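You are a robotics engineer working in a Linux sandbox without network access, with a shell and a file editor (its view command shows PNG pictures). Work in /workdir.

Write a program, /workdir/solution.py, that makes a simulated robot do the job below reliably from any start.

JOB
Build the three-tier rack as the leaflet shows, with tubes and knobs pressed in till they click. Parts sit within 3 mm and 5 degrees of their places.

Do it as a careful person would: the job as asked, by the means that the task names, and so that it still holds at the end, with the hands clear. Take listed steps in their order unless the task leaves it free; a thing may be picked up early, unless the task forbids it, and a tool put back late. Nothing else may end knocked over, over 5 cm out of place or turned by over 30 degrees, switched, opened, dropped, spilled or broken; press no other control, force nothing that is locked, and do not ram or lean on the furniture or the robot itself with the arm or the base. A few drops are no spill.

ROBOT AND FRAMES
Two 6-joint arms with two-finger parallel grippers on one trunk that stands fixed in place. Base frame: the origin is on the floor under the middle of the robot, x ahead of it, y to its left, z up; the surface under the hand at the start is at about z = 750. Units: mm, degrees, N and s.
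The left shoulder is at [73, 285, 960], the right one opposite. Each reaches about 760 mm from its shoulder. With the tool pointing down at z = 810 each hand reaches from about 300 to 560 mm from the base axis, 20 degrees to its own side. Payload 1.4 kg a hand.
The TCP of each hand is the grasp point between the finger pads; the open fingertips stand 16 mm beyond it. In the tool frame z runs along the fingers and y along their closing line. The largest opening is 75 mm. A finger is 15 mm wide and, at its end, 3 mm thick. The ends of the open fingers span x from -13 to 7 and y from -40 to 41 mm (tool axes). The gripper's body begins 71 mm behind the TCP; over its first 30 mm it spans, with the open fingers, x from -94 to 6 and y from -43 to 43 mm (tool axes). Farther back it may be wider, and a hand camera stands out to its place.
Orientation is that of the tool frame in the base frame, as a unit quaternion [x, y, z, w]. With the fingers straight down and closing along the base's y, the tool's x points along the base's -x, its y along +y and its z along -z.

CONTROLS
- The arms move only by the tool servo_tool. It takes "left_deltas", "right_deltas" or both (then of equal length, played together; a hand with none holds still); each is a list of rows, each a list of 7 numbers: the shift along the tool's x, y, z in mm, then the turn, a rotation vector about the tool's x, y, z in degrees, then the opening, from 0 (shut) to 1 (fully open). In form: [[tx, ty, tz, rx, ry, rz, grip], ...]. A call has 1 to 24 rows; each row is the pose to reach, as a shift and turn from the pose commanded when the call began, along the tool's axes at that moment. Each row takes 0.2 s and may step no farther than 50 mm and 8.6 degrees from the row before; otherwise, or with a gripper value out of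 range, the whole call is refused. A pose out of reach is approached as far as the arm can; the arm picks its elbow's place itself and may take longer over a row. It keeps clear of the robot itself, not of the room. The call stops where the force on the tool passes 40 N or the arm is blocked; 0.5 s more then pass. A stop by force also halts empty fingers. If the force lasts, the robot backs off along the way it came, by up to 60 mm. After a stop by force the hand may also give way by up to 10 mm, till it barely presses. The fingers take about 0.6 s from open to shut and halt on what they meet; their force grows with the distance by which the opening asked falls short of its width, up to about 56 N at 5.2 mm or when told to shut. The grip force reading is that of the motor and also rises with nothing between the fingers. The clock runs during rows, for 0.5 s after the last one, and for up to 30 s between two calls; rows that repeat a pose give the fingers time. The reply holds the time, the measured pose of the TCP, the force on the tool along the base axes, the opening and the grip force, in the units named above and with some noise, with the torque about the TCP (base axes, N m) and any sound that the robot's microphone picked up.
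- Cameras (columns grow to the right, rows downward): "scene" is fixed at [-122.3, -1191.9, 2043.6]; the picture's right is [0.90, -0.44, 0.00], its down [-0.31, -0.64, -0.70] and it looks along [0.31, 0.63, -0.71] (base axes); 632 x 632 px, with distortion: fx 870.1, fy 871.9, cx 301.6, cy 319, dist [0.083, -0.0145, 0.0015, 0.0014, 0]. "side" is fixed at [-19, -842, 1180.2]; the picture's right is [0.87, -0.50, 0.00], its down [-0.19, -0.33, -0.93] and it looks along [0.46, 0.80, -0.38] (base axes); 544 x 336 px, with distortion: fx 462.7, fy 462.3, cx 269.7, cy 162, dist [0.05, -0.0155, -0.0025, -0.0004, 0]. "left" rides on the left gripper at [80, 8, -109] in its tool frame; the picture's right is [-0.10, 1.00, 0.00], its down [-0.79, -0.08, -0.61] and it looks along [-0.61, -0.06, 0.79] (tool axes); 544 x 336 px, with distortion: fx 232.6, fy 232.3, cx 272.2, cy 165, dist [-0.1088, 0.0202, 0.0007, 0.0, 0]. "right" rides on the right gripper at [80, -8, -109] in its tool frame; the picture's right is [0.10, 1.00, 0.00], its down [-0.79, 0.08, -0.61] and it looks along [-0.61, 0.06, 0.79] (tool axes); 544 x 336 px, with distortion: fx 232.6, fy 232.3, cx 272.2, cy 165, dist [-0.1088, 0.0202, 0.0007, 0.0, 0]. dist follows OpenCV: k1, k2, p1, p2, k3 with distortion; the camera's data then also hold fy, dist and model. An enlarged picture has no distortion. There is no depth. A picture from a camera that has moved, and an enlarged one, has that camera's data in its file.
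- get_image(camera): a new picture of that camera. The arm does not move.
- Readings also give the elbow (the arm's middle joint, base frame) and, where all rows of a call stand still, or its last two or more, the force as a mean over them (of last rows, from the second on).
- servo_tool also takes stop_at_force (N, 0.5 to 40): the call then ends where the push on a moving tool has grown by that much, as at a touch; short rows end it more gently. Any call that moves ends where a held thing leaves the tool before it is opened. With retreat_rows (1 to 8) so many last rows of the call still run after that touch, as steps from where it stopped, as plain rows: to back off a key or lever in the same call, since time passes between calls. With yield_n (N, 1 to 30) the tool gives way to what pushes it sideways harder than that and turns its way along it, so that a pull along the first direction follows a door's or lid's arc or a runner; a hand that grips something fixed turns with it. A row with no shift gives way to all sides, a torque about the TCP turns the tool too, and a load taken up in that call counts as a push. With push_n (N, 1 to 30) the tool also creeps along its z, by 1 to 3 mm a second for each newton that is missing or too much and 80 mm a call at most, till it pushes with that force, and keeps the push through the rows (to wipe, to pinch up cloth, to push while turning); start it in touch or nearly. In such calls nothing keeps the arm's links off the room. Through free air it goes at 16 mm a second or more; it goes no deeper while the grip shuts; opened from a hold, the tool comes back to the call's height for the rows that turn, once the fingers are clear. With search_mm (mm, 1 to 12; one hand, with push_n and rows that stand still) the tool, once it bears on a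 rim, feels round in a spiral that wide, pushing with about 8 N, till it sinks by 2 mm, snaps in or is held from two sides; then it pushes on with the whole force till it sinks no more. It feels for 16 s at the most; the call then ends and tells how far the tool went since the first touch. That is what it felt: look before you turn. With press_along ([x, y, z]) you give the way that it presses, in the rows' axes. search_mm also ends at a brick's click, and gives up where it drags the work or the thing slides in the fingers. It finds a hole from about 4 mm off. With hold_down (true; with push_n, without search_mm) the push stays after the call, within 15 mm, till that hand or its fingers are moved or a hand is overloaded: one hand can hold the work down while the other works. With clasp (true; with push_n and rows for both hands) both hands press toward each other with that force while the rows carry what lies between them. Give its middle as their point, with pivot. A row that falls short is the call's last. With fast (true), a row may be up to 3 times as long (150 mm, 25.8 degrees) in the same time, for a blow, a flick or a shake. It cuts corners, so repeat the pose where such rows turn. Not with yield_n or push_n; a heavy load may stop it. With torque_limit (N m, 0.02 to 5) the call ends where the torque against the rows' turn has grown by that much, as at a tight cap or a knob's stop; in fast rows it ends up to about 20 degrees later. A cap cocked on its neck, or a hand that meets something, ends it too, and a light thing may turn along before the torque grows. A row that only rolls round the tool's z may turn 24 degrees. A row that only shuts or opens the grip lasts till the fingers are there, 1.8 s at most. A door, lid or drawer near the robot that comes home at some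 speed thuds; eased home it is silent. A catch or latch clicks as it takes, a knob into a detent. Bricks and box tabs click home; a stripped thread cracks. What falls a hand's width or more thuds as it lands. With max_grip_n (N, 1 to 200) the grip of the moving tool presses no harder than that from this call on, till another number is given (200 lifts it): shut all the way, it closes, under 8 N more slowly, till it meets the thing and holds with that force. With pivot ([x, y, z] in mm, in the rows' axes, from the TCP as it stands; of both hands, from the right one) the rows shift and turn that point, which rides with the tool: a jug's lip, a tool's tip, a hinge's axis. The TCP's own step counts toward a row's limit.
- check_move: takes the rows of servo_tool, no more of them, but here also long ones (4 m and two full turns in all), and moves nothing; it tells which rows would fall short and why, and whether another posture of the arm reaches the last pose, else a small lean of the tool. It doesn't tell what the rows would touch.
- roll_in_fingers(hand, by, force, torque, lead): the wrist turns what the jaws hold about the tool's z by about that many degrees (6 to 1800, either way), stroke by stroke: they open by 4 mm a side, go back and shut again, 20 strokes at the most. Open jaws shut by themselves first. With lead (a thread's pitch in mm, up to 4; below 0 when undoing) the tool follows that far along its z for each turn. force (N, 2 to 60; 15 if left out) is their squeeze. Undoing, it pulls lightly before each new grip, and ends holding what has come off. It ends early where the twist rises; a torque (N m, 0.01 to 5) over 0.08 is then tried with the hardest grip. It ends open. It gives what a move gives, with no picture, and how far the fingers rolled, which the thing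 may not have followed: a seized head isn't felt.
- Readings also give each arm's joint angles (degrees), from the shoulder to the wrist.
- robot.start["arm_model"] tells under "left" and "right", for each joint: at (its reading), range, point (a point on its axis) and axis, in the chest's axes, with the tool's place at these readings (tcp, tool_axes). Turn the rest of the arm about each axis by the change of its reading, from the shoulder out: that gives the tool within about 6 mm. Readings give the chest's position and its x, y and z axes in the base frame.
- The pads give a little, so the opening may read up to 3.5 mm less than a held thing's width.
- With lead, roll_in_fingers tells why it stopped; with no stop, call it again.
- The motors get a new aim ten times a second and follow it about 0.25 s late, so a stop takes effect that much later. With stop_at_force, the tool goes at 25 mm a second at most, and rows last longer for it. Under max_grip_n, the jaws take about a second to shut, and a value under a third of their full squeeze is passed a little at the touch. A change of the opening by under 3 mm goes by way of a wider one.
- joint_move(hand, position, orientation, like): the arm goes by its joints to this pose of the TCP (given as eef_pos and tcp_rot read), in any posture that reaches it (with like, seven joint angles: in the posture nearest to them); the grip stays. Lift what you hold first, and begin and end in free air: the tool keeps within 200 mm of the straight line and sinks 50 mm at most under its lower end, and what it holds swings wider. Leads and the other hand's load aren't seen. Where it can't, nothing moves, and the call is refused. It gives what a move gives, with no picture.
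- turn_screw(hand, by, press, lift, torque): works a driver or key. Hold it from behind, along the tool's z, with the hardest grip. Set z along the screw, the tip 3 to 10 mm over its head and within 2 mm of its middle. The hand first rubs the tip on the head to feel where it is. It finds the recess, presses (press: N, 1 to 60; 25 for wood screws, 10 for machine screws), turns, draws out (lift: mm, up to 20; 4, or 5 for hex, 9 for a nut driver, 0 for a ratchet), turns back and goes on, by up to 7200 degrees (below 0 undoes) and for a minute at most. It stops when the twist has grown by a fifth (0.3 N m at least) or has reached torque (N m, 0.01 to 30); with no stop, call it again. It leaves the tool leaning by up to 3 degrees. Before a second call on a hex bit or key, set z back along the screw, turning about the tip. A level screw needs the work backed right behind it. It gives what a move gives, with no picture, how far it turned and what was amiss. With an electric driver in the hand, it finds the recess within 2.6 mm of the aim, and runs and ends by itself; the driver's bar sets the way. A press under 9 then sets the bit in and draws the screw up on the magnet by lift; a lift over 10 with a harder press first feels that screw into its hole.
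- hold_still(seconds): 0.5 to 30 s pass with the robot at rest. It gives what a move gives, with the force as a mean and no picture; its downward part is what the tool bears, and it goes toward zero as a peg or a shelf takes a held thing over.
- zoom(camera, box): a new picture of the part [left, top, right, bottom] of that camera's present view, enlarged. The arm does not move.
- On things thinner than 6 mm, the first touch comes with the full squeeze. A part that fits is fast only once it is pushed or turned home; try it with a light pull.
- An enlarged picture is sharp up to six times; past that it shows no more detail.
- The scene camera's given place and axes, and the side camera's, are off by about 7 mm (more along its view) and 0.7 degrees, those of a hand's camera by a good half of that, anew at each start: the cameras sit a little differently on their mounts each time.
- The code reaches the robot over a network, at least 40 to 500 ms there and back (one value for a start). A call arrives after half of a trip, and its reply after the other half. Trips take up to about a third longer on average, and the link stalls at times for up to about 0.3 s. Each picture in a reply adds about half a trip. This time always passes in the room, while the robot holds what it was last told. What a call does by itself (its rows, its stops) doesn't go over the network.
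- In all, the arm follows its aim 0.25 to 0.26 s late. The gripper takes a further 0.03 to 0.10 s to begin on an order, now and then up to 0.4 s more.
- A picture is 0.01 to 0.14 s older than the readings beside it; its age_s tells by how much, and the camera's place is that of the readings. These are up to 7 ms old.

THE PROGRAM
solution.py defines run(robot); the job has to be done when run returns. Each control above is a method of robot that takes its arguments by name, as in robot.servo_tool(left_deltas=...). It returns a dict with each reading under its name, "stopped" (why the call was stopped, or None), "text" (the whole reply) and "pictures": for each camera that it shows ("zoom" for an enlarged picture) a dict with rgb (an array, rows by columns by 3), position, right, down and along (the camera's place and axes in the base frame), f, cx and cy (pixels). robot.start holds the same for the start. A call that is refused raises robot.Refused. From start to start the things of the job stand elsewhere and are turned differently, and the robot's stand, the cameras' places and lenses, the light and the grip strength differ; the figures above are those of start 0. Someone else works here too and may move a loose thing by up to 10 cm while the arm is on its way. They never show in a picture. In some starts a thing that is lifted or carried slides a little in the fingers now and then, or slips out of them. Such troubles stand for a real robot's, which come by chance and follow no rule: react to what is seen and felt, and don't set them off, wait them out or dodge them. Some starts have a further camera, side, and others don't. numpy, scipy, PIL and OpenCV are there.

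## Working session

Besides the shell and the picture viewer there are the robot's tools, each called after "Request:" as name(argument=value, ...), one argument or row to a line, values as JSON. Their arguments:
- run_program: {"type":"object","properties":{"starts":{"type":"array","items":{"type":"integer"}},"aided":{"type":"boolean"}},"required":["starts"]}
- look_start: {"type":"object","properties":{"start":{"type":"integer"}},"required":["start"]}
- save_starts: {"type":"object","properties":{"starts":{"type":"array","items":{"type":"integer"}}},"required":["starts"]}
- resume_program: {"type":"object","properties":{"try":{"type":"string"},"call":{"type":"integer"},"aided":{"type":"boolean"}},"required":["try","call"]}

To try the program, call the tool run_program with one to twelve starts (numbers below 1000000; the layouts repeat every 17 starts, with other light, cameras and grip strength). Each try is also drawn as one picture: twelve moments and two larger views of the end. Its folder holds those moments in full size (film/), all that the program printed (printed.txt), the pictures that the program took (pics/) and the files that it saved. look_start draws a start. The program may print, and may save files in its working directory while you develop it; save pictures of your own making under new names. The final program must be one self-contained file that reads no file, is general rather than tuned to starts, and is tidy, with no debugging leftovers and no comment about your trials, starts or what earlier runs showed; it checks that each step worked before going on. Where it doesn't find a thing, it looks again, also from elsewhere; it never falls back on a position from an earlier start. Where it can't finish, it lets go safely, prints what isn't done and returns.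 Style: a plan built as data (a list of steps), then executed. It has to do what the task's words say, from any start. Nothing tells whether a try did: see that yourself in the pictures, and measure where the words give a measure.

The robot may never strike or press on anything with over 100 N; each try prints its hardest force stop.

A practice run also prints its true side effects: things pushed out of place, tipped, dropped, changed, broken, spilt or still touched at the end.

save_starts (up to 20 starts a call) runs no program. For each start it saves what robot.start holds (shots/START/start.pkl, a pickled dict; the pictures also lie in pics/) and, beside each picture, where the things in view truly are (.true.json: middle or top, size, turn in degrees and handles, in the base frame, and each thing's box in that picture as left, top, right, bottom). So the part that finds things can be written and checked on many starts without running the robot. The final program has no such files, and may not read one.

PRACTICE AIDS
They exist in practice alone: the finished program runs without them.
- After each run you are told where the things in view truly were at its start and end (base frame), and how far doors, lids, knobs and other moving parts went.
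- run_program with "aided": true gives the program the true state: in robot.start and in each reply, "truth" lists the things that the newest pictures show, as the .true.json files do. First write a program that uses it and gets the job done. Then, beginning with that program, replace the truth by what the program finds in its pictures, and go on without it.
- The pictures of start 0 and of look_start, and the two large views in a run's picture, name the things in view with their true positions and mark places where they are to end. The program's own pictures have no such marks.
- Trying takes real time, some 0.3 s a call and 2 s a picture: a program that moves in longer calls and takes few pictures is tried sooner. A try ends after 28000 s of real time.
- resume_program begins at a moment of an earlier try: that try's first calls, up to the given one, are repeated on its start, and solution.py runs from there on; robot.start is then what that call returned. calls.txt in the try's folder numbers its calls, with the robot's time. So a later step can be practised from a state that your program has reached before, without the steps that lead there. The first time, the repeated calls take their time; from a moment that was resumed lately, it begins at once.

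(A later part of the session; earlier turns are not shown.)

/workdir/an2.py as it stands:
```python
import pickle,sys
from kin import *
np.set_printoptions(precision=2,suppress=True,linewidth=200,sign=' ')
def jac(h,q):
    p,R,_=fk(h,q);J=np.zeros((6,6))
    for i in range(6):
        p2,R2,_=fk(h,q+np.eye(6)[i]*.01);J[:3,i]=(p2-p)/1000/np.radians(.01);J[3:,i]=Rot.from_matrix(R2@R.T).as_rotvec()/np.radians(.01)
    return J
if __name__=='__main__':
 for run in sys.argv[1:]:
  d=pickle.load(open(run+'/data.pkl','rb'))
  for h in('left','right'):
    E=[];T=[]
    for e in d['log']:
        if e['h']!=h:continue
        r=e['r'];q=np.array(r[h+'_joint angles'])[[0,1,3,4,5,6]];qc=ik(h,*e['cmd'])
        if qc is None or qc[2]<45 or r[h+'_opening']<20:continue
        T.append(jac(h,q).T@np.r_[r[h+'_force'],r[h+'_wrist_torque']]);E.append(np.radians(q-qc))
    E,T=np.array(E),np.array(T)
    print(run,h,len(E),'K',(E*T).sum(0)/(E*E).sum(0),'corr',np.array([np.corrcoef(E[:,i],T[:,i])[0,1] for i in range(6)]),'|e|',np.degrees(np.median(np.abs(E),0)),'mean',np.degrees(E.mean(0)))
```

```bash
cd /workdir && ls && cat kin.py && cat geo.py && cat shapes0.py
```

```text
an1.py
an2.py
an3.py
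armerr.pkl
c1.py
c2.py
c3.py
c4.py
c5.py
c6.py
e1.py
e2.py
e3.py
e4.py
e5.py
geo.py
kin.py
kin0.py
mk.sh
mont.py
pics
runs
shapes0.py
shots
solution.py
start0
v
xlib.py
import numpy as np
from scipy.spatial.transform import Rotation as Rot
def rx(a):
    c,s=np.cos(np.radians(a)),np.sin(np.radians(a));return np.array([[1,0,0],[0,c,-s],[0,s,c]])
def ry(a):
    c,s=np.cos(np.radians(a)),np.sin(np.radians(a));return np.array([[c,0,s],[0,1,0],[-s,0,c]])
def rz(a):
    c,s=np.cos(np.radians(a)),np.sin(np.radians(a));return np.array([[c,-s,0],[s,c,0],[0,0,1]])
DOWN=np.diag([-1.,1,-1])
LO=np.array([-148,-88,2,-88,2,-118.]);HI=np.array([173,118,175,88,178,118.])
def fk(h,q):
    s=1 if h=='left' else -1
    B=np.array([60,300*s,960.]);R1=rz(-s*q[0])
    p2=B+R1@[20,0,0];R2=R1@ry(q[1]);p3=p2+R2@[0,0,264];R3=R2@ry(q[2]);p4=p3+R3@[-60,0,245]
    R4=R3@ry(q[3]);W=p4+R4@[0,0,74]
    R5=R4@rx(-s*q[4]);R6=R5@ry(q[5])
    R=R6@np.array([[1,0,0],[0,0,-s],[0,s,0.]])
    return W+R@[44,0,166.3],R,[p2,p3,p4,W]
def ik(h,p,R):
    s=1 if h=='left' else -1
    W=np.asarray(p)-R@[44,0,166.3]-[60,300*s,960.]
    a=np.degrees(np.arctan2(W[1],W[0]));R1=rz(a)
    Rl=R1.T@R;z=Rl[:,2]
    q5=np.degrees(np.arccos(np.clip(-s*z[1],-1,1)))
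    pitch=np.degrees(np.arctan2(z[0],z[2]))%360
    R5=ry(pitch)@rx(-s*q5)
    M=R5.T@Rl@np.array([[1,0,0],[0,0,-s],[0,s,0.]]).T
    q6=np.degrees(np.arctan2(M[0,2],M[0,0]))
    r=np.hypot(W[0],W[1])-20-74*np.sin(np.radians(pitch));hh=W[2]-74*np.cos(np.radians(pitch))
    L1,L2=264,np.hypot(60,245);d=np.hypot(r,hh)
    c=(d*d-L1*L1-L2*L2)/(2*L1*L2)
    if abs(c)>1: return None
    e=np.degrees(np.arccos(c))
    q2=np.degrees(np.arctan2(r,hh)-np.arctan2(L2*np.sin(np.radians(e)),L1+L2*c))
    q3=e+np.degrees(np.arctan2(60,245))
    return np.array([-s*a,q2,q3,pitch-q2-q3,q5,q6])
def margin(h,p,R):
    q=ik(h,p,R)
    if q is None: return -99
    return min((q-LO).min(),(HI-q).min(),q[2]-35)
def tool(yaw,pitch=0,roll=0):
    return rz(yaw)@ry(-pitch)@rx(roll)@DOWN
if __name__=='__main__':
    import pickle
    np.set_printoptions(precision=1,suppress=True,linewidth=160)
    for s in (0,1):
        d=pickle.load(open(f'shots/{s}/start.pkl','rb'))
        for h in('left','right'):
            q=np.array(d[h+'_joint angles'])[[0,1,3,4,5,6]]
            p,R,_=fk(h,q);print(p,d[h+'_eef_pos'],q,ik(h,d[h+'_eef_pos'],Rot.from_quat(d[h+'_tcp_rot']).as_matrix()))
    for pitch in (0,10,20,30,40,50,60):
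        print('pitch',pitch,end=': ')
        for z in (770,810,850,900,950,1000,1030,1060,1100):
            rr=[r for r in range(60,800,5) if margin('right',[60+r,-300,z],tool(0,pitch))>3]
            print(f'z{z}:',(rr[0],rr[-1]) if rr else None,end=' ')
        print()
import numpy as np, cv2
from scipy.spatial.transform import Rotation as Rot
from kin import rx,ry,rz
def frame(R=np.eye(3),p=(0,0,0)):
    T=np.eye(4);T[:3,:3]=R;T[:3,3]=p;return T
def inv(T): return frame(T[:3,:3].T,-T[:3,:3].T@T[:3,3])
def apply(T,P): return np.asarray(P,float)@T[:3,:3].T+T[:3,3]
def twist(v): return frame(Rot.from_rotvec(v[3:],degrees=True).as_matrix(),v[:3])
def untwist(T): return np.r_[T[:3,3],Rot.from_matrix(T[:3,:3]).as_rotvec(degrees=True)]
from scipy.spatial import ConvexHull
PLANES=16
def solid(points,shrink=.35):
    eq=np.unique(ConvexHull(points).equations.round(5),axis=0)
    eq[:,3]+=shrink
    return np.vstack([eq,np.tile([0,0,0,-1.],(PLANES-len(eq),1))])
def box(x0,x1,y0,y1,z0,z1): return [(x,y,z) for x in(x0,x1) for y in(y0,y1) for z in(z0,z1)]
def ring(r,z,c=(0,0),n=12,a0=0,a1=360):
    a=np.radians(np.linspace(a0,a1,n+1))
    return np.c_[c[0]+r*np.cos(a),c[1]+r*np.sin(a),np.full(n+1,float(z))]
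def rounded(hx,hy,r,z,cx=0):
    pts=np.vstack([ring(r,z,(cx+sx*(hx-r),sy*(hy-r)),4,a,a+90) for a,sx,sy in((0,1,1),(90,-1,1),(180,-1,-1),(270,1,-1))])
    return np.vstack([pts,pts[:1]])
class Shape:
    def __init__(s,step):
        s.step=step;s.P=[];s.T=[];s.tag=[];s.lift=[];s.cones=[];s.solids=[];s.hulls=[]
    def line(s,pts,tag,step=None,lift=0):
        pts=np.array(pts,float);seg=np.diff(pts,axis=0);L=np.linalg.norm(seg,axis=1);cum=np.r_[0,np.cumsum(L)]
        n=max(1,round(cum[-1]/(step or s.step)));t=(np.arange(n)+.5)*cum[-1]/n;i=np.searchsorted(cum,t)-1
        s.P+=list(pts[i]+seg[i]*((t-cum[i])/L[i])[:,None]);s.T+=list(seg[i]/L[i,None]);s.tag+=[tag]*n;s.lift+=[lift]*n
    def circle(s,r,z,c,tag,n=20,lift=0):
        a=(np.arange(n)+.5)*2*np.pi/n
        s.P+=list(np.c_[c[0]+r*np.cos(a),c[1]+r*np.sin(a),np.full(n,z)]);s.T+=list(np.c_[-np.sin(a),np.cos(a),0*a]);s.tag+=[tag]*n;s.lift+=[lift]*n
    def cone(s,c,r0,z0,r1,z1,tag,n=6,body=True,facing=None):
        s.cones.append((np.array(c,float),r0,z0,r1,z1,tag,n,facing))
        if body:s.body(np.vstack([ring(r0,z0,c)[:-1],ring(r1,z1,c)[:-1]]))
    def body(s,pts): s.solids.append(solid(pts));s.hulls.append(np.array(pts,float))
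    def done(s):
        s.P,s.T,s.tag,s.lift,s.solids=map(np.array,(s.P,s.T,s.tag,s.lift,s.solids));return s
    def edges(s,eye):
        P,T,tag,lift=[s.P],[s.T],[s.tag],[s.lift]
        for c,r0,z0,r1,z1,t,n,facing in s.cones:
            e=eye[:2]-c;k=np.clip((r0+(r1-r0)*(eye[2]-z0)/(z1-z0))/np.hypot(*e),-1,1)
            for sg in(1,-1):
                a=np.arctan2(e[1],e[0])+sg*np.arccos(k);u=np.array([np.cos(a),np.sin(a)])
                A,B=np.r_[c+r0*u,z0],np.r_[c+r1*u,z1]
                ok=abs(k)<1 and (facing is None or (u*facing).min()>0)
                P.append(A+np.outer((np.arange(n)+.5)/n,B-A));T.append(np.tile((B-A)/np.linalg.norm(B-A),(n,1)));tag.append([t]*n);lift.append([0 if ok else np.nan]*n)
        return np.vstack(P),np.vstack(T),np.concatenate(tag),np.concatenate(lift)
def hidden(P,eye,solids):
    n=solids[:,:,:3].reshape(-1,3).astype(np.float32);d=solids[:,:,3].reshape(-1).astype(np.float32)
    a=P.astype(np.float32)@n.T+d;b=(n@eye.astype(np.float32)+d)-a
    b[np.abs(b)<1e-6]=1e-6
    t=(-a/b).reshape(len(P),-1,PLANES);b=b.reshape(t.shape)
    return (np.where(b>0,t,1).min(2)>np.where(b<0,t,0).max(2)).any(1)
class View:
    def __init__(s,pic):
        s.rgb=pic['rgb'];s.h,s.w=s.rgb.shape[:2]
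        s.f=np.array([pic['f'],pic.get('fy',pic['f'])]);s.c=np.array([pic['cx'],pic['cy']]);s.dist=pic.get('dist')
        U,_,V=np.linalg.svd(np.array([pic['right'],pic['down'],pic['along']]).T)
        s.T=frame(U@V,pic['position'])
        s.img=cv2.GaussianBlur(np.log(s.rgb.astype(np.float32)+12),(0,0),.7)
    def px(s,Pc):
        xy=Pc[...,:2]/np.maximum(Pc[...,2:],1)
        if s.dist is not None:
            k1,k2,p1,p2=s.dist[:4];x,y=xy[...,0],xy[...,1];r2=np.minimum(x*x+y*y,3);g=1+k1*r2+k2*r2*r2
            xy=np.stack([x*g+2*p1*x*y+p2*(r2+2*x*x),y*g+p1*(r2+2*y*y)+2*p2*x*y],-1)
        return xy*s.f+s.c
    def sample(s,uv):
        uv=(uv+OFF).astype(np.float32)
        return cv2.remap(s.img,uv[...,0],uv[...,1],cv2.INTER_LINEAR,borderMode=cv2.BORDER_REPLICATE)
OFF=0.0
def outline(view,shape,T):
    eye=inv(T)[:3,3];P,Tn,tag,lift=shape.edges(eye)
    ok=~np.isnan(lift);Q=P+np.outer(np.nan_to_num(lift),[0,0,1]);ok&=~hidden(Q,eye,shape.solids)
    uv=view.px(apply(T,P));t=view.px(apply(T,P+.2*Tn))-uv;t/=np.linalg.norm(t,axis=1)[:,None]+1e-9
    ok&=(uv>3).all(1)&(uv[:,0]<view.w-4)&(uv[:,1]<view.h-4)
    return P,uv,np.c_[-t[:,1],t[:,0]],tag,ok
def seek(view,uv,n,L):
    s=np.arange(-L-1,L+1.01,.5);t=np.c_[n[:,1],-n[:,0]]
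    prof=sum(view.sample(uv[:,None]+s[None,:,None]*n[:,None]+k*t[:,None]) for k in(-1,0,1))/3
    g=prof[:,2:]-prof[:,:-2];s=s[1:-1]
    m=g.mean(2,keepdims=True);g=np.sqrt(m[...,0]**2+3*((g-m)**2).sum(2))
    peak=(g[:,1:-1]>=g[:,:-2])&(g[:,1:-1]>g[:,2:])
    sc=np.where(peak,np.sqrt(g[:,1:-1])*np.exp(-.5*(s[1:-1]/(.7*L))**2),0);i=sc.argmax(1)+1;r=np.arange(len(g))
    a,b,c=g[r,i-1],g[r,i],g[r,i+1]
    return s[i]+.25*np.clip((a-c)/(a-2*b+c-1e-9),-1,1),np.where(sc.max(1)>0,b,0)
def draw(view,shape,T,k=1,im=None,gamma=.6):
    if im is None: im=cv2.resize((255*(view.rgb[:,:,::-1]/255.)**gamma).astype(np.uint8),None,fx=k,fy=k,interpolation=cv2.INTER_CUBIC)
    P,uv,n,tag,ok=outline(view,shape,T)
    for u in uv[ok]: cv2.circle(im,tuple(np.round(((u+OFF+.5)*k-.5)*16).astype(int)),14,(0,0,255),-1,cv2.LINE_AA,4)
    return im
from geo import *
TRAY=dict(hx=75,hy=55,wall=3,cr=7,px=86,py=40,pr=11,h=38,hole=4.6,cs=5.8,cd=1.2,ribx=2.4,ribw=2.4,riby=47,ribz=-2,rz=0,bz=-38)
def tray(D,feet=False):
    g=type('D',(),D);s=Shape(4)
    s.line(rounded(g.hx,g.hy,g.cr,g.rz),'rim');s.line(rounded(g.hx-g.wall,g.hy-g.wall,g.cr-g.wall,g.rz),'inner');s.line(rounded(g.hx,g.hy,g.cr,g.bz),'base')
    for sx in(1,-1):
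        s.body(box(sx*(g.hx-g.wall),sx*g.hx,-g.hy+4,g.hy-4,-g.h,g.rz));s.body(box(-g.hx+4,g.hx-4,sx*(g.hy-g.wall),sx*g.hy,-g.h,g.rz))
        for sy in(1,-1):
            c=(sx*g.px,sy*g.py)
            s.cone(c,g.pr,-g.h,g.pr,0,'post');s.circle(g.pr,0,c,'top',24);s.circle(g.pr,-g.h,c,'foot',16)
            s.circle(g.cs,0,c,'cs',16);s.circle(g.hole,-g.cd,c,'hole',16,lift=g.cd)
            for x in(g.ribx,g.ribx+g.ribw): s.line([(sx*x,sy*g.riby,-g.h+6),(sx*x,sy*g.riby,g.ribz-2)],'rib')
            s.line([(sx*g.ribx,sy*(g.hy-g.wall),g.ribz),(sx*g.ribx,sy*g.riby,g.ribz),(sx*(g.ribx+g.ribw),sy*g.riby,g.ribz),(sx*(g.ribx+g.ribw),sy*(g.hy-g.wall),g.ribz)],'ribtop',1.5)
            s.body(box(sx*g.ribx,sx*(g.ribx+g.ribw),sy*g.riby,sy*(g.hy-g.wall),-g.h,g.ribz))
    s.body(box(-g.hx+2,g.hx-2,-g.hy+2,g.hy-2,-g.h,-g.h+3))
    return s.done()
from scipy.optimize import least_squares
def calib(make,D,free,obs,Ls=(12,8,5,3,2,2),tags=None,pw=[.01]*6):
    """obs: list of [view,T]; fits poses and shape numbers together"""
    D=dict(D)
    for L in Ls:
        sh=make(D);alt=[make({**D,k:D[k]+.01}) for k in free];rows=[];res=[];ws=[];tg=[]
        for j,(v,T) in enumerate(obs):
            P,uv,n,tag,ok=outline(v,sh,T);off,st=seek(v,uv,n,L)
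            if tags: ok&=np.isin(tag,tags)
            J=np.zeros((len(P),6*len(obs)+len(free)))
            for a in range(6): J[:,6*j+a]=((v.px(apply(T@twist(np.eye(6)[a]*.01),P))-uv)*n).sum(1)/.01
            for a,s2 in enumerate(alt):
                P2=s2.edges(inv(T)[:3,3])[0]
                if len(P2)==len(P):J[:,6*len(obs)+a]=((v.px(apply(T,P2))-uv)*n).sum(1)/.01
            rows.append(J[ok]);res.append(off[ok]);ws.append(np.minimum(st[ok]/.05,1));tg.append(tag[ok])
        J,r,w0,tg=np.vstack(rows),np.concatenate(res),np.concatenate(ws),np.concatenate(tg);x=np.zeros(J.shape[1])
        for it in range(8):
            w=w0/(1+((r-J@x)/max(L/4,.5))**2)**2
            x=np.linalg.solve(J.T@(J*w[:,None])+np.diag(list(pw)*len(obs)+[1]*len(free)),J.T@(w*r))
        for j,o in enumerate(obs):o[1]=o[1]@twist(x[6*j:6*j+6])
        for a,k in enumerate(free):D[k]+=x[6*len(obs)+a]
    e=r-J@x
    print({t:(round(float(np.median(np.abs(e[tg==t]))),2),round(float(w[tg==t].mean()),2)) for t in map(str,np.unique(tg))})
    return D
def shift_search(v,sh,T,rad=60):
    P,uv,n,tag,ok=outline(v,sh,T);uv,n=uv[ok],n[ok]
    im=cv2.GaussianBlur(v.img,(0,0),2);gx=cv2.Sobel(im,-1,1,0)/8;gy=cv2.Sobel(im,-1,0,1)/8
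    best=(-1,)
    for dx in range(-rad,rad+1,3):
        for dy in range(-rad,rad+1,3):
            x=np.clip(uv[:,0]+dx,0,v.w-1).astype(int);y=np.clip(uv[:,1]+dy,0,v.h-1).astype(int)
            s=np.minimum(np.linalg.norm(gx[y,x]*n[:,:1]+gy[y,x]*n[:,1:],axis=1),.04).mean()
            if s>best[0]:best=(s,dx,dy)
    T=T.copy();T[:2,3]+=np.array(best[1:])/v.f*T[2,3];return T
TRAY.update(px=85.5,py=39,pr=11.5,h=38,hole=5.25,cs=6.5,wall=2.6,cr=6.3,ribx=2.7,ribw=2.6,riby=47.2,ribz=-3.4,rz=-.45,bz=-36.7,hx=74.8,hy=54.8)
TUBE=dict(r=7,L=77,pr=4,pl=11,pt=13,ptr=2.5,sr=4.8,sl=9.5,st=11,str_=3.5)
def tube(D):
    g=type('D',(),D);s=Shape(3);c=(0,0)
    s.cone(c,g.r,0,g.r,g.L,'side',24);s.circle(g.r,0,c,'low',24);s.circle(g.r,g.L,c,'high',24)
    s.cone(c,g.pr,g.L,g.pr,g.L+g.pl,'pin',4);s.cone(c,g.pr,g.L+g.pl,g.ptr,g.L+g.pt,'pintip',1);s.circle(g.ptr,g.L+g.pt,c,'pintop',10)
    s.cone(c,g.sr,-g.sl,g.sr,0,'stub',4);s.circle(g.sr,-g.sl,c,'stubend',16)
    return s.done()
DIV=dict(t=2,hl=51,hb=48,zb=4,zs=33,ht=22,H=46)
def divider(D):
    g=type('D',(),D);s=Shape(3)
    o=[(g.hb,0),(g.hl,g.zb),(g.hl,g.zs),(g.ht,g.H),(-g.ht,g.H),(-g.hl,g.zs),(-g.hl,g.zb),(-g.hb,0)]
    for x in(g.t,-g.t):
        for i in range(8):
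            (a,b),(c,d)=o[i],o[(i+1)%8];s.line([(x,a,b),(x,c,d)],'e%d'%min(i,6-i) if i<7 else 'bottom',[2,3.3,3.3,3.3,3.3,3.3,2,3.3][i])
    for y,z in o:s.line([(g.t,y,z),(-g.t,y,z)],'cross',2)
    s.body([(x,y,z) for x in(g.t,-g.t) for y,z in o])
    return s.done()
CUP=dict(hx=19,hy=23,H=45,wall=2.5,cr=5,ky=16,k0=16.5,k1=29,kz=48,kt=2.5,lz=33,lt=2.5,bz=1)
def cup(D):
    g=type('D',(),D);s=Shape(2.5)
    s.line(rounded(g.hx,g.hy,g.cr,g.H),'rim');s.line(rounded(g.hx-g.wall,g.hy-g.wall,g.cr-g.wall,g.H),'inner');s.line(rounded(g.hx,g.hy,g.cr,g.bz),'base')
    for sx in(1,-1):
        s.body(box(sx*(g.hx-g.wall),sx*g.hx,-g.hy+3,g.hy-3,0,g.H));s.body(box(-g.hx+3,g.hx-3,sx*(g.hy-g.wall),sx*g.hy,0,g.H))
        for sy in(1,-1):s.cone((sx*(g.hx-g.cr),sy*(g.hy-g.cr)),g.cr,2,g.cr,g.H-1,'corner',14,False,(sx,sy))
        y=sx*g.ky
        for a,b in(((g.k0,g.kz),(g.k1,g.kz)),((g.k1,g.kz),(g.k1,g.lz)),((g.k1-g.lt,g.lz),(g.k1-g.lt,g.kz-g.kt)),((g.k1-g.lt,g.kz-g.kt),(g.hx,g.kz-g.kt))):s.line([(a[0],y,a[1]),(b[0],y,b[1])],'hookside',2)
    for x,z,t in((g.k0,g.kz,'hook0'),(g.k1,g.kz,'hook1'),(g.k1,g.lz,'lip')):s.line([(x,-g.ky,z),(x,g.ky,z)],t)
    s.body(box(g.k0,g.k1,-g.ky,g.ky,g.kz-g.kt,g.kz));s.body(box(g.k1-g.lt,g.k1,-g.ky,g.ky,g.lz,g.kz));s.body(box(-g.hx+2,g.hx-2,-g.hy+2,g.hy-2,0,3))
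    return s.done()
KNOB=dict(r=9,z0=11,z1=27,H=31,tr=5.5,sr=4.8,sz=1)
def knob(D):
    g=type('D',(),D);s=Shape(2);c=(0,0)
    s.cone(c,g.r,g.z0,g.r,g.z1,'side',8);s.cone(c,g.r,g.z1,g.tr,g.H,'cham',2);s.circle(g.r,g.z0,c,'low',24);s.circle(g.tr,g.H,c,'top',16)
    s.cone(c,g.sr,g.sz,g.sr,g.z0,'stub',5);s.circle(g.sr,g.sz,c,'stubend',16)
    return s.done()
TUBE.update(L=75,pl=9.8,pt=12,ptr=2.4,sr=4.9,sl=13)
CUP.update(hx=20,H=44.7,wall=2.5,cr=4.6,k0=17.4,k1=28,kz=47.9,kt=2.6,lz=33.2,lt=2.7,bz=1.2)
DIV.update(t=1.8,zs=32,hb=48.1,zb=4.2)
```

```bash
cd /workdir && cat xlib.py mk.sh mont.py an3.py c2.py; head -c 3500 shots/0/pics/000_scene.true.json; ls shots/0 shots/0/pics; cat shots/0/pics/000_scene.json
```

```text
import cv2,pickle,time
class X:
    def __init__(s,robot):
        s.r=robot;s.last=robot.start;s.log=[];s.pics={}
        s.cmd={h:(np.array(robot.start[h+'_eef_pos'],float),Rot.from_quat(robot.start[h+'_tcp_rot']).as_matrix()) for h in('left','right')}
        s.grip={'left':1,'right':1}
    def pose(s,h): return np.array(s.last[h+'_eef_pos'],float),Rot.from_quat(s.last[h+'_tcp_rot']).as_matrix()
    def q(s,h): return np.array(s.last[h+'_joint angles'])[[0,1,3,4,5,6]]
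    def rec(s,h,r,tag):
        s.last=r;s.log.append(dict(h=h,tag=tag,cmd=s.cmd[h],r={k:v for k,v in r.items() if k!='pictures'}))
    def jm(s,h,p,R,tag='jm'):
        q=ik(h,p,R)
        r=s.r.joint_move(hand=h,position=[float(v) for v in p],orientation=Rot.from_matrix(R).as_quat().tolist(),like=[float(v) for v in np.insert(q,2,0)])
        s.cmd[h]=(np.array(p,float),R);s.rec(h,r,tag);return r
    def mv(s,h,p=None,R=None,g=None,step=40,hold=0,tag='mv',**kw):
        p0,R0=s.cmd[h]
        p=p0 if p is None else np.array(p,float);R=R0 if R is None else R
        if g is not None:s.grip[h]=g
        d=R0.T@(p-p0);w=Rot.from_matrix(R0.T@R).as_rotvec(degrees=True)
        n=int(max(1,np.ceil(np.linalg.norm(d)/step),np.ceil(np.linalg.norm(w)/7)))
        rows=[[*(d*k/n).tolist(),*(w*k/n).tolist(),s.grip[h]] for k in range(1,n+1)]
        rows+=[rows[-1]]*hold
        r=s.r.servo_tool(**{h+'_deltas':rows},**kw)
        s.cmd[h]=(p,R);s.rec(h,r,tag)
        if r['stopped']:print('STOP',r['stopped'])
        return r
    def pic(s,cam,name,box=None):
        p=(s.r.zoom(camera=cam,box=[int(b) for b in box])['pictures']['zoom'] if box is not None else s.r.get_image(camera=cam)['pictures'][cam])
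        s.pics[name]=p;cv2.imwrite(name+'.png',p['rgb'][:,:,::-1]);return p
    def zat(s,cam,name,P,half,ref=None):
        c=ref or s.r.start['pictures'][cam]
        d=np.array(P)-c['position'];z=d@c['along'];u=c['f']*(d@c['right'])/z+c['cx'];v=c['f']*(d@c['down'])/z+c['cy'];k=half*c['f']/z
        H,W=c['rgb'].shape[:2];kx=k*W/H
        u=np.clip(u,kx,W-kx);v=np.clip(v,k,H-k)
        return s.pic(cam,name,[u-kx,v-k,u+kx,v+k])
    def save(s):
        pickle.dump(dict(log=s.log,pics=s.pics),open('data.pkl','wb'))
#!/bin/bash
(sed '/^if __name__/,$d' kin.py; cat geo.py shapes0.py xlib.py $1) | grep -v -e '^from kin' -e '^from geo' > solution.py
import sys,cv2,numpy as np,glob,os
# usage: mont.py out cols width files...
out,cols,w=sys.argv[1],int(sys.argv[2]),int(sys.argv[3]);ims=[]
for f in sys.argv[4:]:
    im=cv2.imread(f);im=cv2.resize(im,(w,round(im.shape[0]*w/im.shape[1])),interpolation=cv2.INTER_AREA)
    g=float(os.environ.get('G',1))
    if g!=1: im=(255*(im/255.)**g).astype(np.uint8)
    cv2.putText(im,os.path.basename(f)[:-4],(4,14),0,.45,(0,255,255),1);ims.append(im)
rows=[]
for i in range(0,len(ims),cols):
    r=ims[i:i+cols];H=max(a.shape[0] for a in r)
    r=[np.pad(a,((0,H-a.shape[0]),(0,0),(0,0))) for a in r];r+=[r[0]*0]*(cols-len(r));rows.append(np.hstack(r))
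cv2.imwrite(out,np.vstack(rows))
import pickle,sys
from an2 import *
np.set_printoptions(precision=2,suppress=True,linewidth=200,sign=' ',floatmode='fixed')
def qread(h,r):
    q=np.array(r[h+'_joint angles'])[[0,1,3,4,5,6]];p,R,_=fk(h,q);J=jac(h,q);J[:3]*=np.radians(1)*1000
    e=np.r_[r[h+'_eef_pos']-p,(Rot.from_quat(r[h+'_tcp_rot'])*Rot.from_matrix(R).inv()).as_rotvec(degrees=True)];w=1/np.array([.1,.1,.1,.05,.05,.05])**2
    return q+np.linalg.solve(J.T@(J*w[:,None])+np.eye(6)/.035**2,J.T@(w*e))
for n,run in enumerate(sys.argv[1:]):
    L=[e for e in pickle.load(open(run+'/data.pkl','rb'))['log'] if 'qc' in e];print(run)
    if n==0:print(np.array([qread('right',e['r'])-e['qc'] for e in L if e['tag']=='stair']).T)
    L=[e for e in L if e['tag'][0] in 'rd'];i=0
    while i<len(L):
        k=8 if L[i]['tag']=='dither' else 4;B=L[i:i+k];i+=k
        E=np.array([qread('right',e['r'])-e['qc'] for e in B]);P=np.array([e['r']['right_eef_pos']-e['cmd'][0] for e in B])
        print(B[0]['tag'],'lag',(E*B[0].get('s',1)).mean(0),'sd',E.std(0),'psd',P.std(0), P.mean(0) if k==8 else '')
from shapes0 import *
import pickle,json,sys
def truth(s,n):
    out={}
    for c in('scene','left','right','side'):
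        for t in json.load(open(f'shots/{s}/pics/000_{c}.true.json'))['things']:
            if n in t['name']:out[tuple(t['centre'])]=t
    return list(out.values())
def collect(make,D,n,keys,org):
    obs=[]
    for run,s,ks in keys:
        d=pickle.load(open(f'runs/{run}_start{s}/data.pkl','rb'))
        for k in ks:
            v=View(d['pics'][k]);best=None
            for t in truth(s,n):
                T=inv(v.T)@frame(rz(t['yaw']),t['centre'])@org;u=v.px(apply(inv(v.T),t['centre']));e=np.hypot(u[0]-v.w/2,u[1]-v.h/2)
                if t['tilt']==0 and e<150 and(best is None or e<best[0]):best=(e,T)
            if best:obs.append([v,shift_search(v,make(D),best[1],99)])
    return obs
if __name__=='__main__':
  ims=[]
  for make,D,n,keys,org,fix in(
    (divider,DIV,'divider',[('007',s,[f'{c}div{i}' for c in('scene',) for i in range(3)]) for s in(4,)]+[('006',12,['div'])],frame(p=(0,0,-23)),('hl','H')),
    (cup,CUP,'cup',[('007',s,[f'{c}cup{i}' for c in('scene','side') for i in range(2)]) for s in(4,13)]+[('006',12,['cup1'])],frame(p=(-5,0,-24)),('hy',))):
    obs=collect(make,D,n,keys,org)
    if n=='cup':
        o2=collect(make,D,n,keys,frame(rz(180),(5,0,-24)))
        if len(sys.argv)>1:obs=o2
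    calib(make,D,[],obs)
    D=calib(make,D,[k for k in D if k not in fix],obs,(16,12,12,8,8,6,5,4,3,3,2,2,2))
    print({k:round(float(v),2) for k,v in D.items()})
    for i,(v,T) in enumerate(obs):cv2.imwrite(f'v/{n}{i}.png',draw(v,make(D),T,1))
{"time_s": 0.0, "things": [{"name": "green bottom tray", "centre": [500.0, -53.0, 773.0], "size": [194.0, 110.0, 46.0], "yaw": -179.0, "tilt": 0, "foot_top_z": [750.0, 796.0], "box": [288, 292, 391, 345]}, {"name": "pink middle tray", "centre": [564.0, 156.0, 777.0], "size": [194.0, 110.0, 38.0], "yaw": -84.0, "tilt": 0, "foot_top_z": [758.0, 796.0], "box": [292, 242, 362, 272]}, {"name": "cream top tray", "centre": [400.0, 215.0, 777.0], "size": [194.0, 110.0, 38.0], "yaw": -90.0, "tilt": 0, "foot_top_z": [758.0, 796.0], "box": [227, 247, 282, 283]}, {"name": "hanging cup", "centre": [353.0, 70.0, 774.0], "size": [48.0, 46.0, 48.0], "yaw": -169.0, "tilt": 0, "foot_top_z": [750.0, 798.0], "box": [237, 276, 265, 310]}, {"name": "hanging cup", "centre": [313.0, -79.0, 774.0], "size": [48.0, 46.0, 48.0], "yaw": 114.0, "tilt": 0, "foot_top_z": [750.0, 798.0], "box": [248, 328, 278, 365]}, {"name": "tray divider", "centre": [345.0, -280.0, 781.0], "size": [4.0, 102.0, 46.0], "yaw": -90.0, "tilt": 0, "foot_top_z": [758.0, 804.0], "box": [297, 395, 347, 426]}, {"name": "tray divider", "centre": [345.0, -350.0, 781.0], "size": [4.0, 102.0, 46.0], "yaw": -90.0, "tilt": 0, "foot_top_z": [758.0, 804.0], "box": [315, 422, 366, 454]}, {"name": "tray divider", "centre": [345.0, -420.0, 781.0], "size": [4.0, 102.0, 46.0], "yaw": -90.0, "tilt": 0, "foot_top_z": [758.0, 804.0], "box": [332, 450, 386, 483]}, {"name": "rack tube", "centre": [560.0, -266.0, 808.0], "size": [14.0, 14.0, 101.0], "yaw": 90.0, "tilt": 0, "foot_top_z": [758.0, 859.0],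 "box": [415, 335, 425, 370]}, {"name": "rack tube", "centre": [560.0, -322.0, 808.0], "size": [14.0, 14.0, 101.0], "yaw": 90.0, "tilt": 0, "foot_top_z": [758.0, 859.0], "box": [430, 355, 442, 390]}, {"name": "rack tube", "centre": [560.0, -378.0, 808.0], "size": [14.0, 14.0, 101.0], "yaw": 90.0, "tilt": 0, "foot_top_z": [758.0, 859.0], "box": [446, 376, 459, 411]}, {"name": "rack tube", "centre": [560.0, -434.0, 808.0], "size": [14.0, 14.0, 101.0], "yaw": 90.0, "tilt": 0, "foot_top_z": [758.0, 859.0], "box": [464, 397, 476, 432]}, {"name": "rack tube", "centre": [505.0, -266.0, 808.0], "size": [14.0, 14.0, 101.0], "yaw": 90.0, "tilt": 0, "foot_top_z": [758.0, 859.0], "box": [390, 345, 400, 380]}, {"name": "rack tube", "centre": [505.0, -322.0, 808.0], "size": [14.0, 14.0, 101.0], "yaw": 90.0, "tilt": 0, "foot_top_z": [758.0, 859.0], "box": [405, 365, 416, 400]}, {"name": "rack tube", "centre": [505.0, -378.0, 808.0], "size": [14.0, 14.0, 101.0], "yaw": 90.0, "tilt": 0, "foot_top_z": [758.0, 859.0], "box": [421, 386, 433, 421]}, {"name": "rack tube", "centre": [505.0, -434.0, 808.0], "size": [14.0, 14.0, 101.0], "yaw": 90.0, "tilt": 0, "foot_top_z": [758.0, 859.0], "box": [438, 409, 450, 444]}]}shots/0:
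pics
start.pkl

shots/0/pics:
000_left.json
000_left.png
000_left.true.json
000_right.json
000_right.png
000_right.true.json
000_scene.json
000_scene.png
000_scene.true.json
000_side.json
000_side.png
000_side.true.json
{"position": [-122.3, -1191.9, 2043.6], "right": [0.9001, -0.4356, 0.0], "down": [-0.3101, -0.6407, -0.7024], "along": [0.306, 0.6322, -0.7118], "f": 870.1, "cx": 301.6, "cy": 319.0, "fy": 871.9, "dist": [0.083, -0.0145, 0.0015, 0.0014, 0], "model": "radial", "age_s": 0.06}
```

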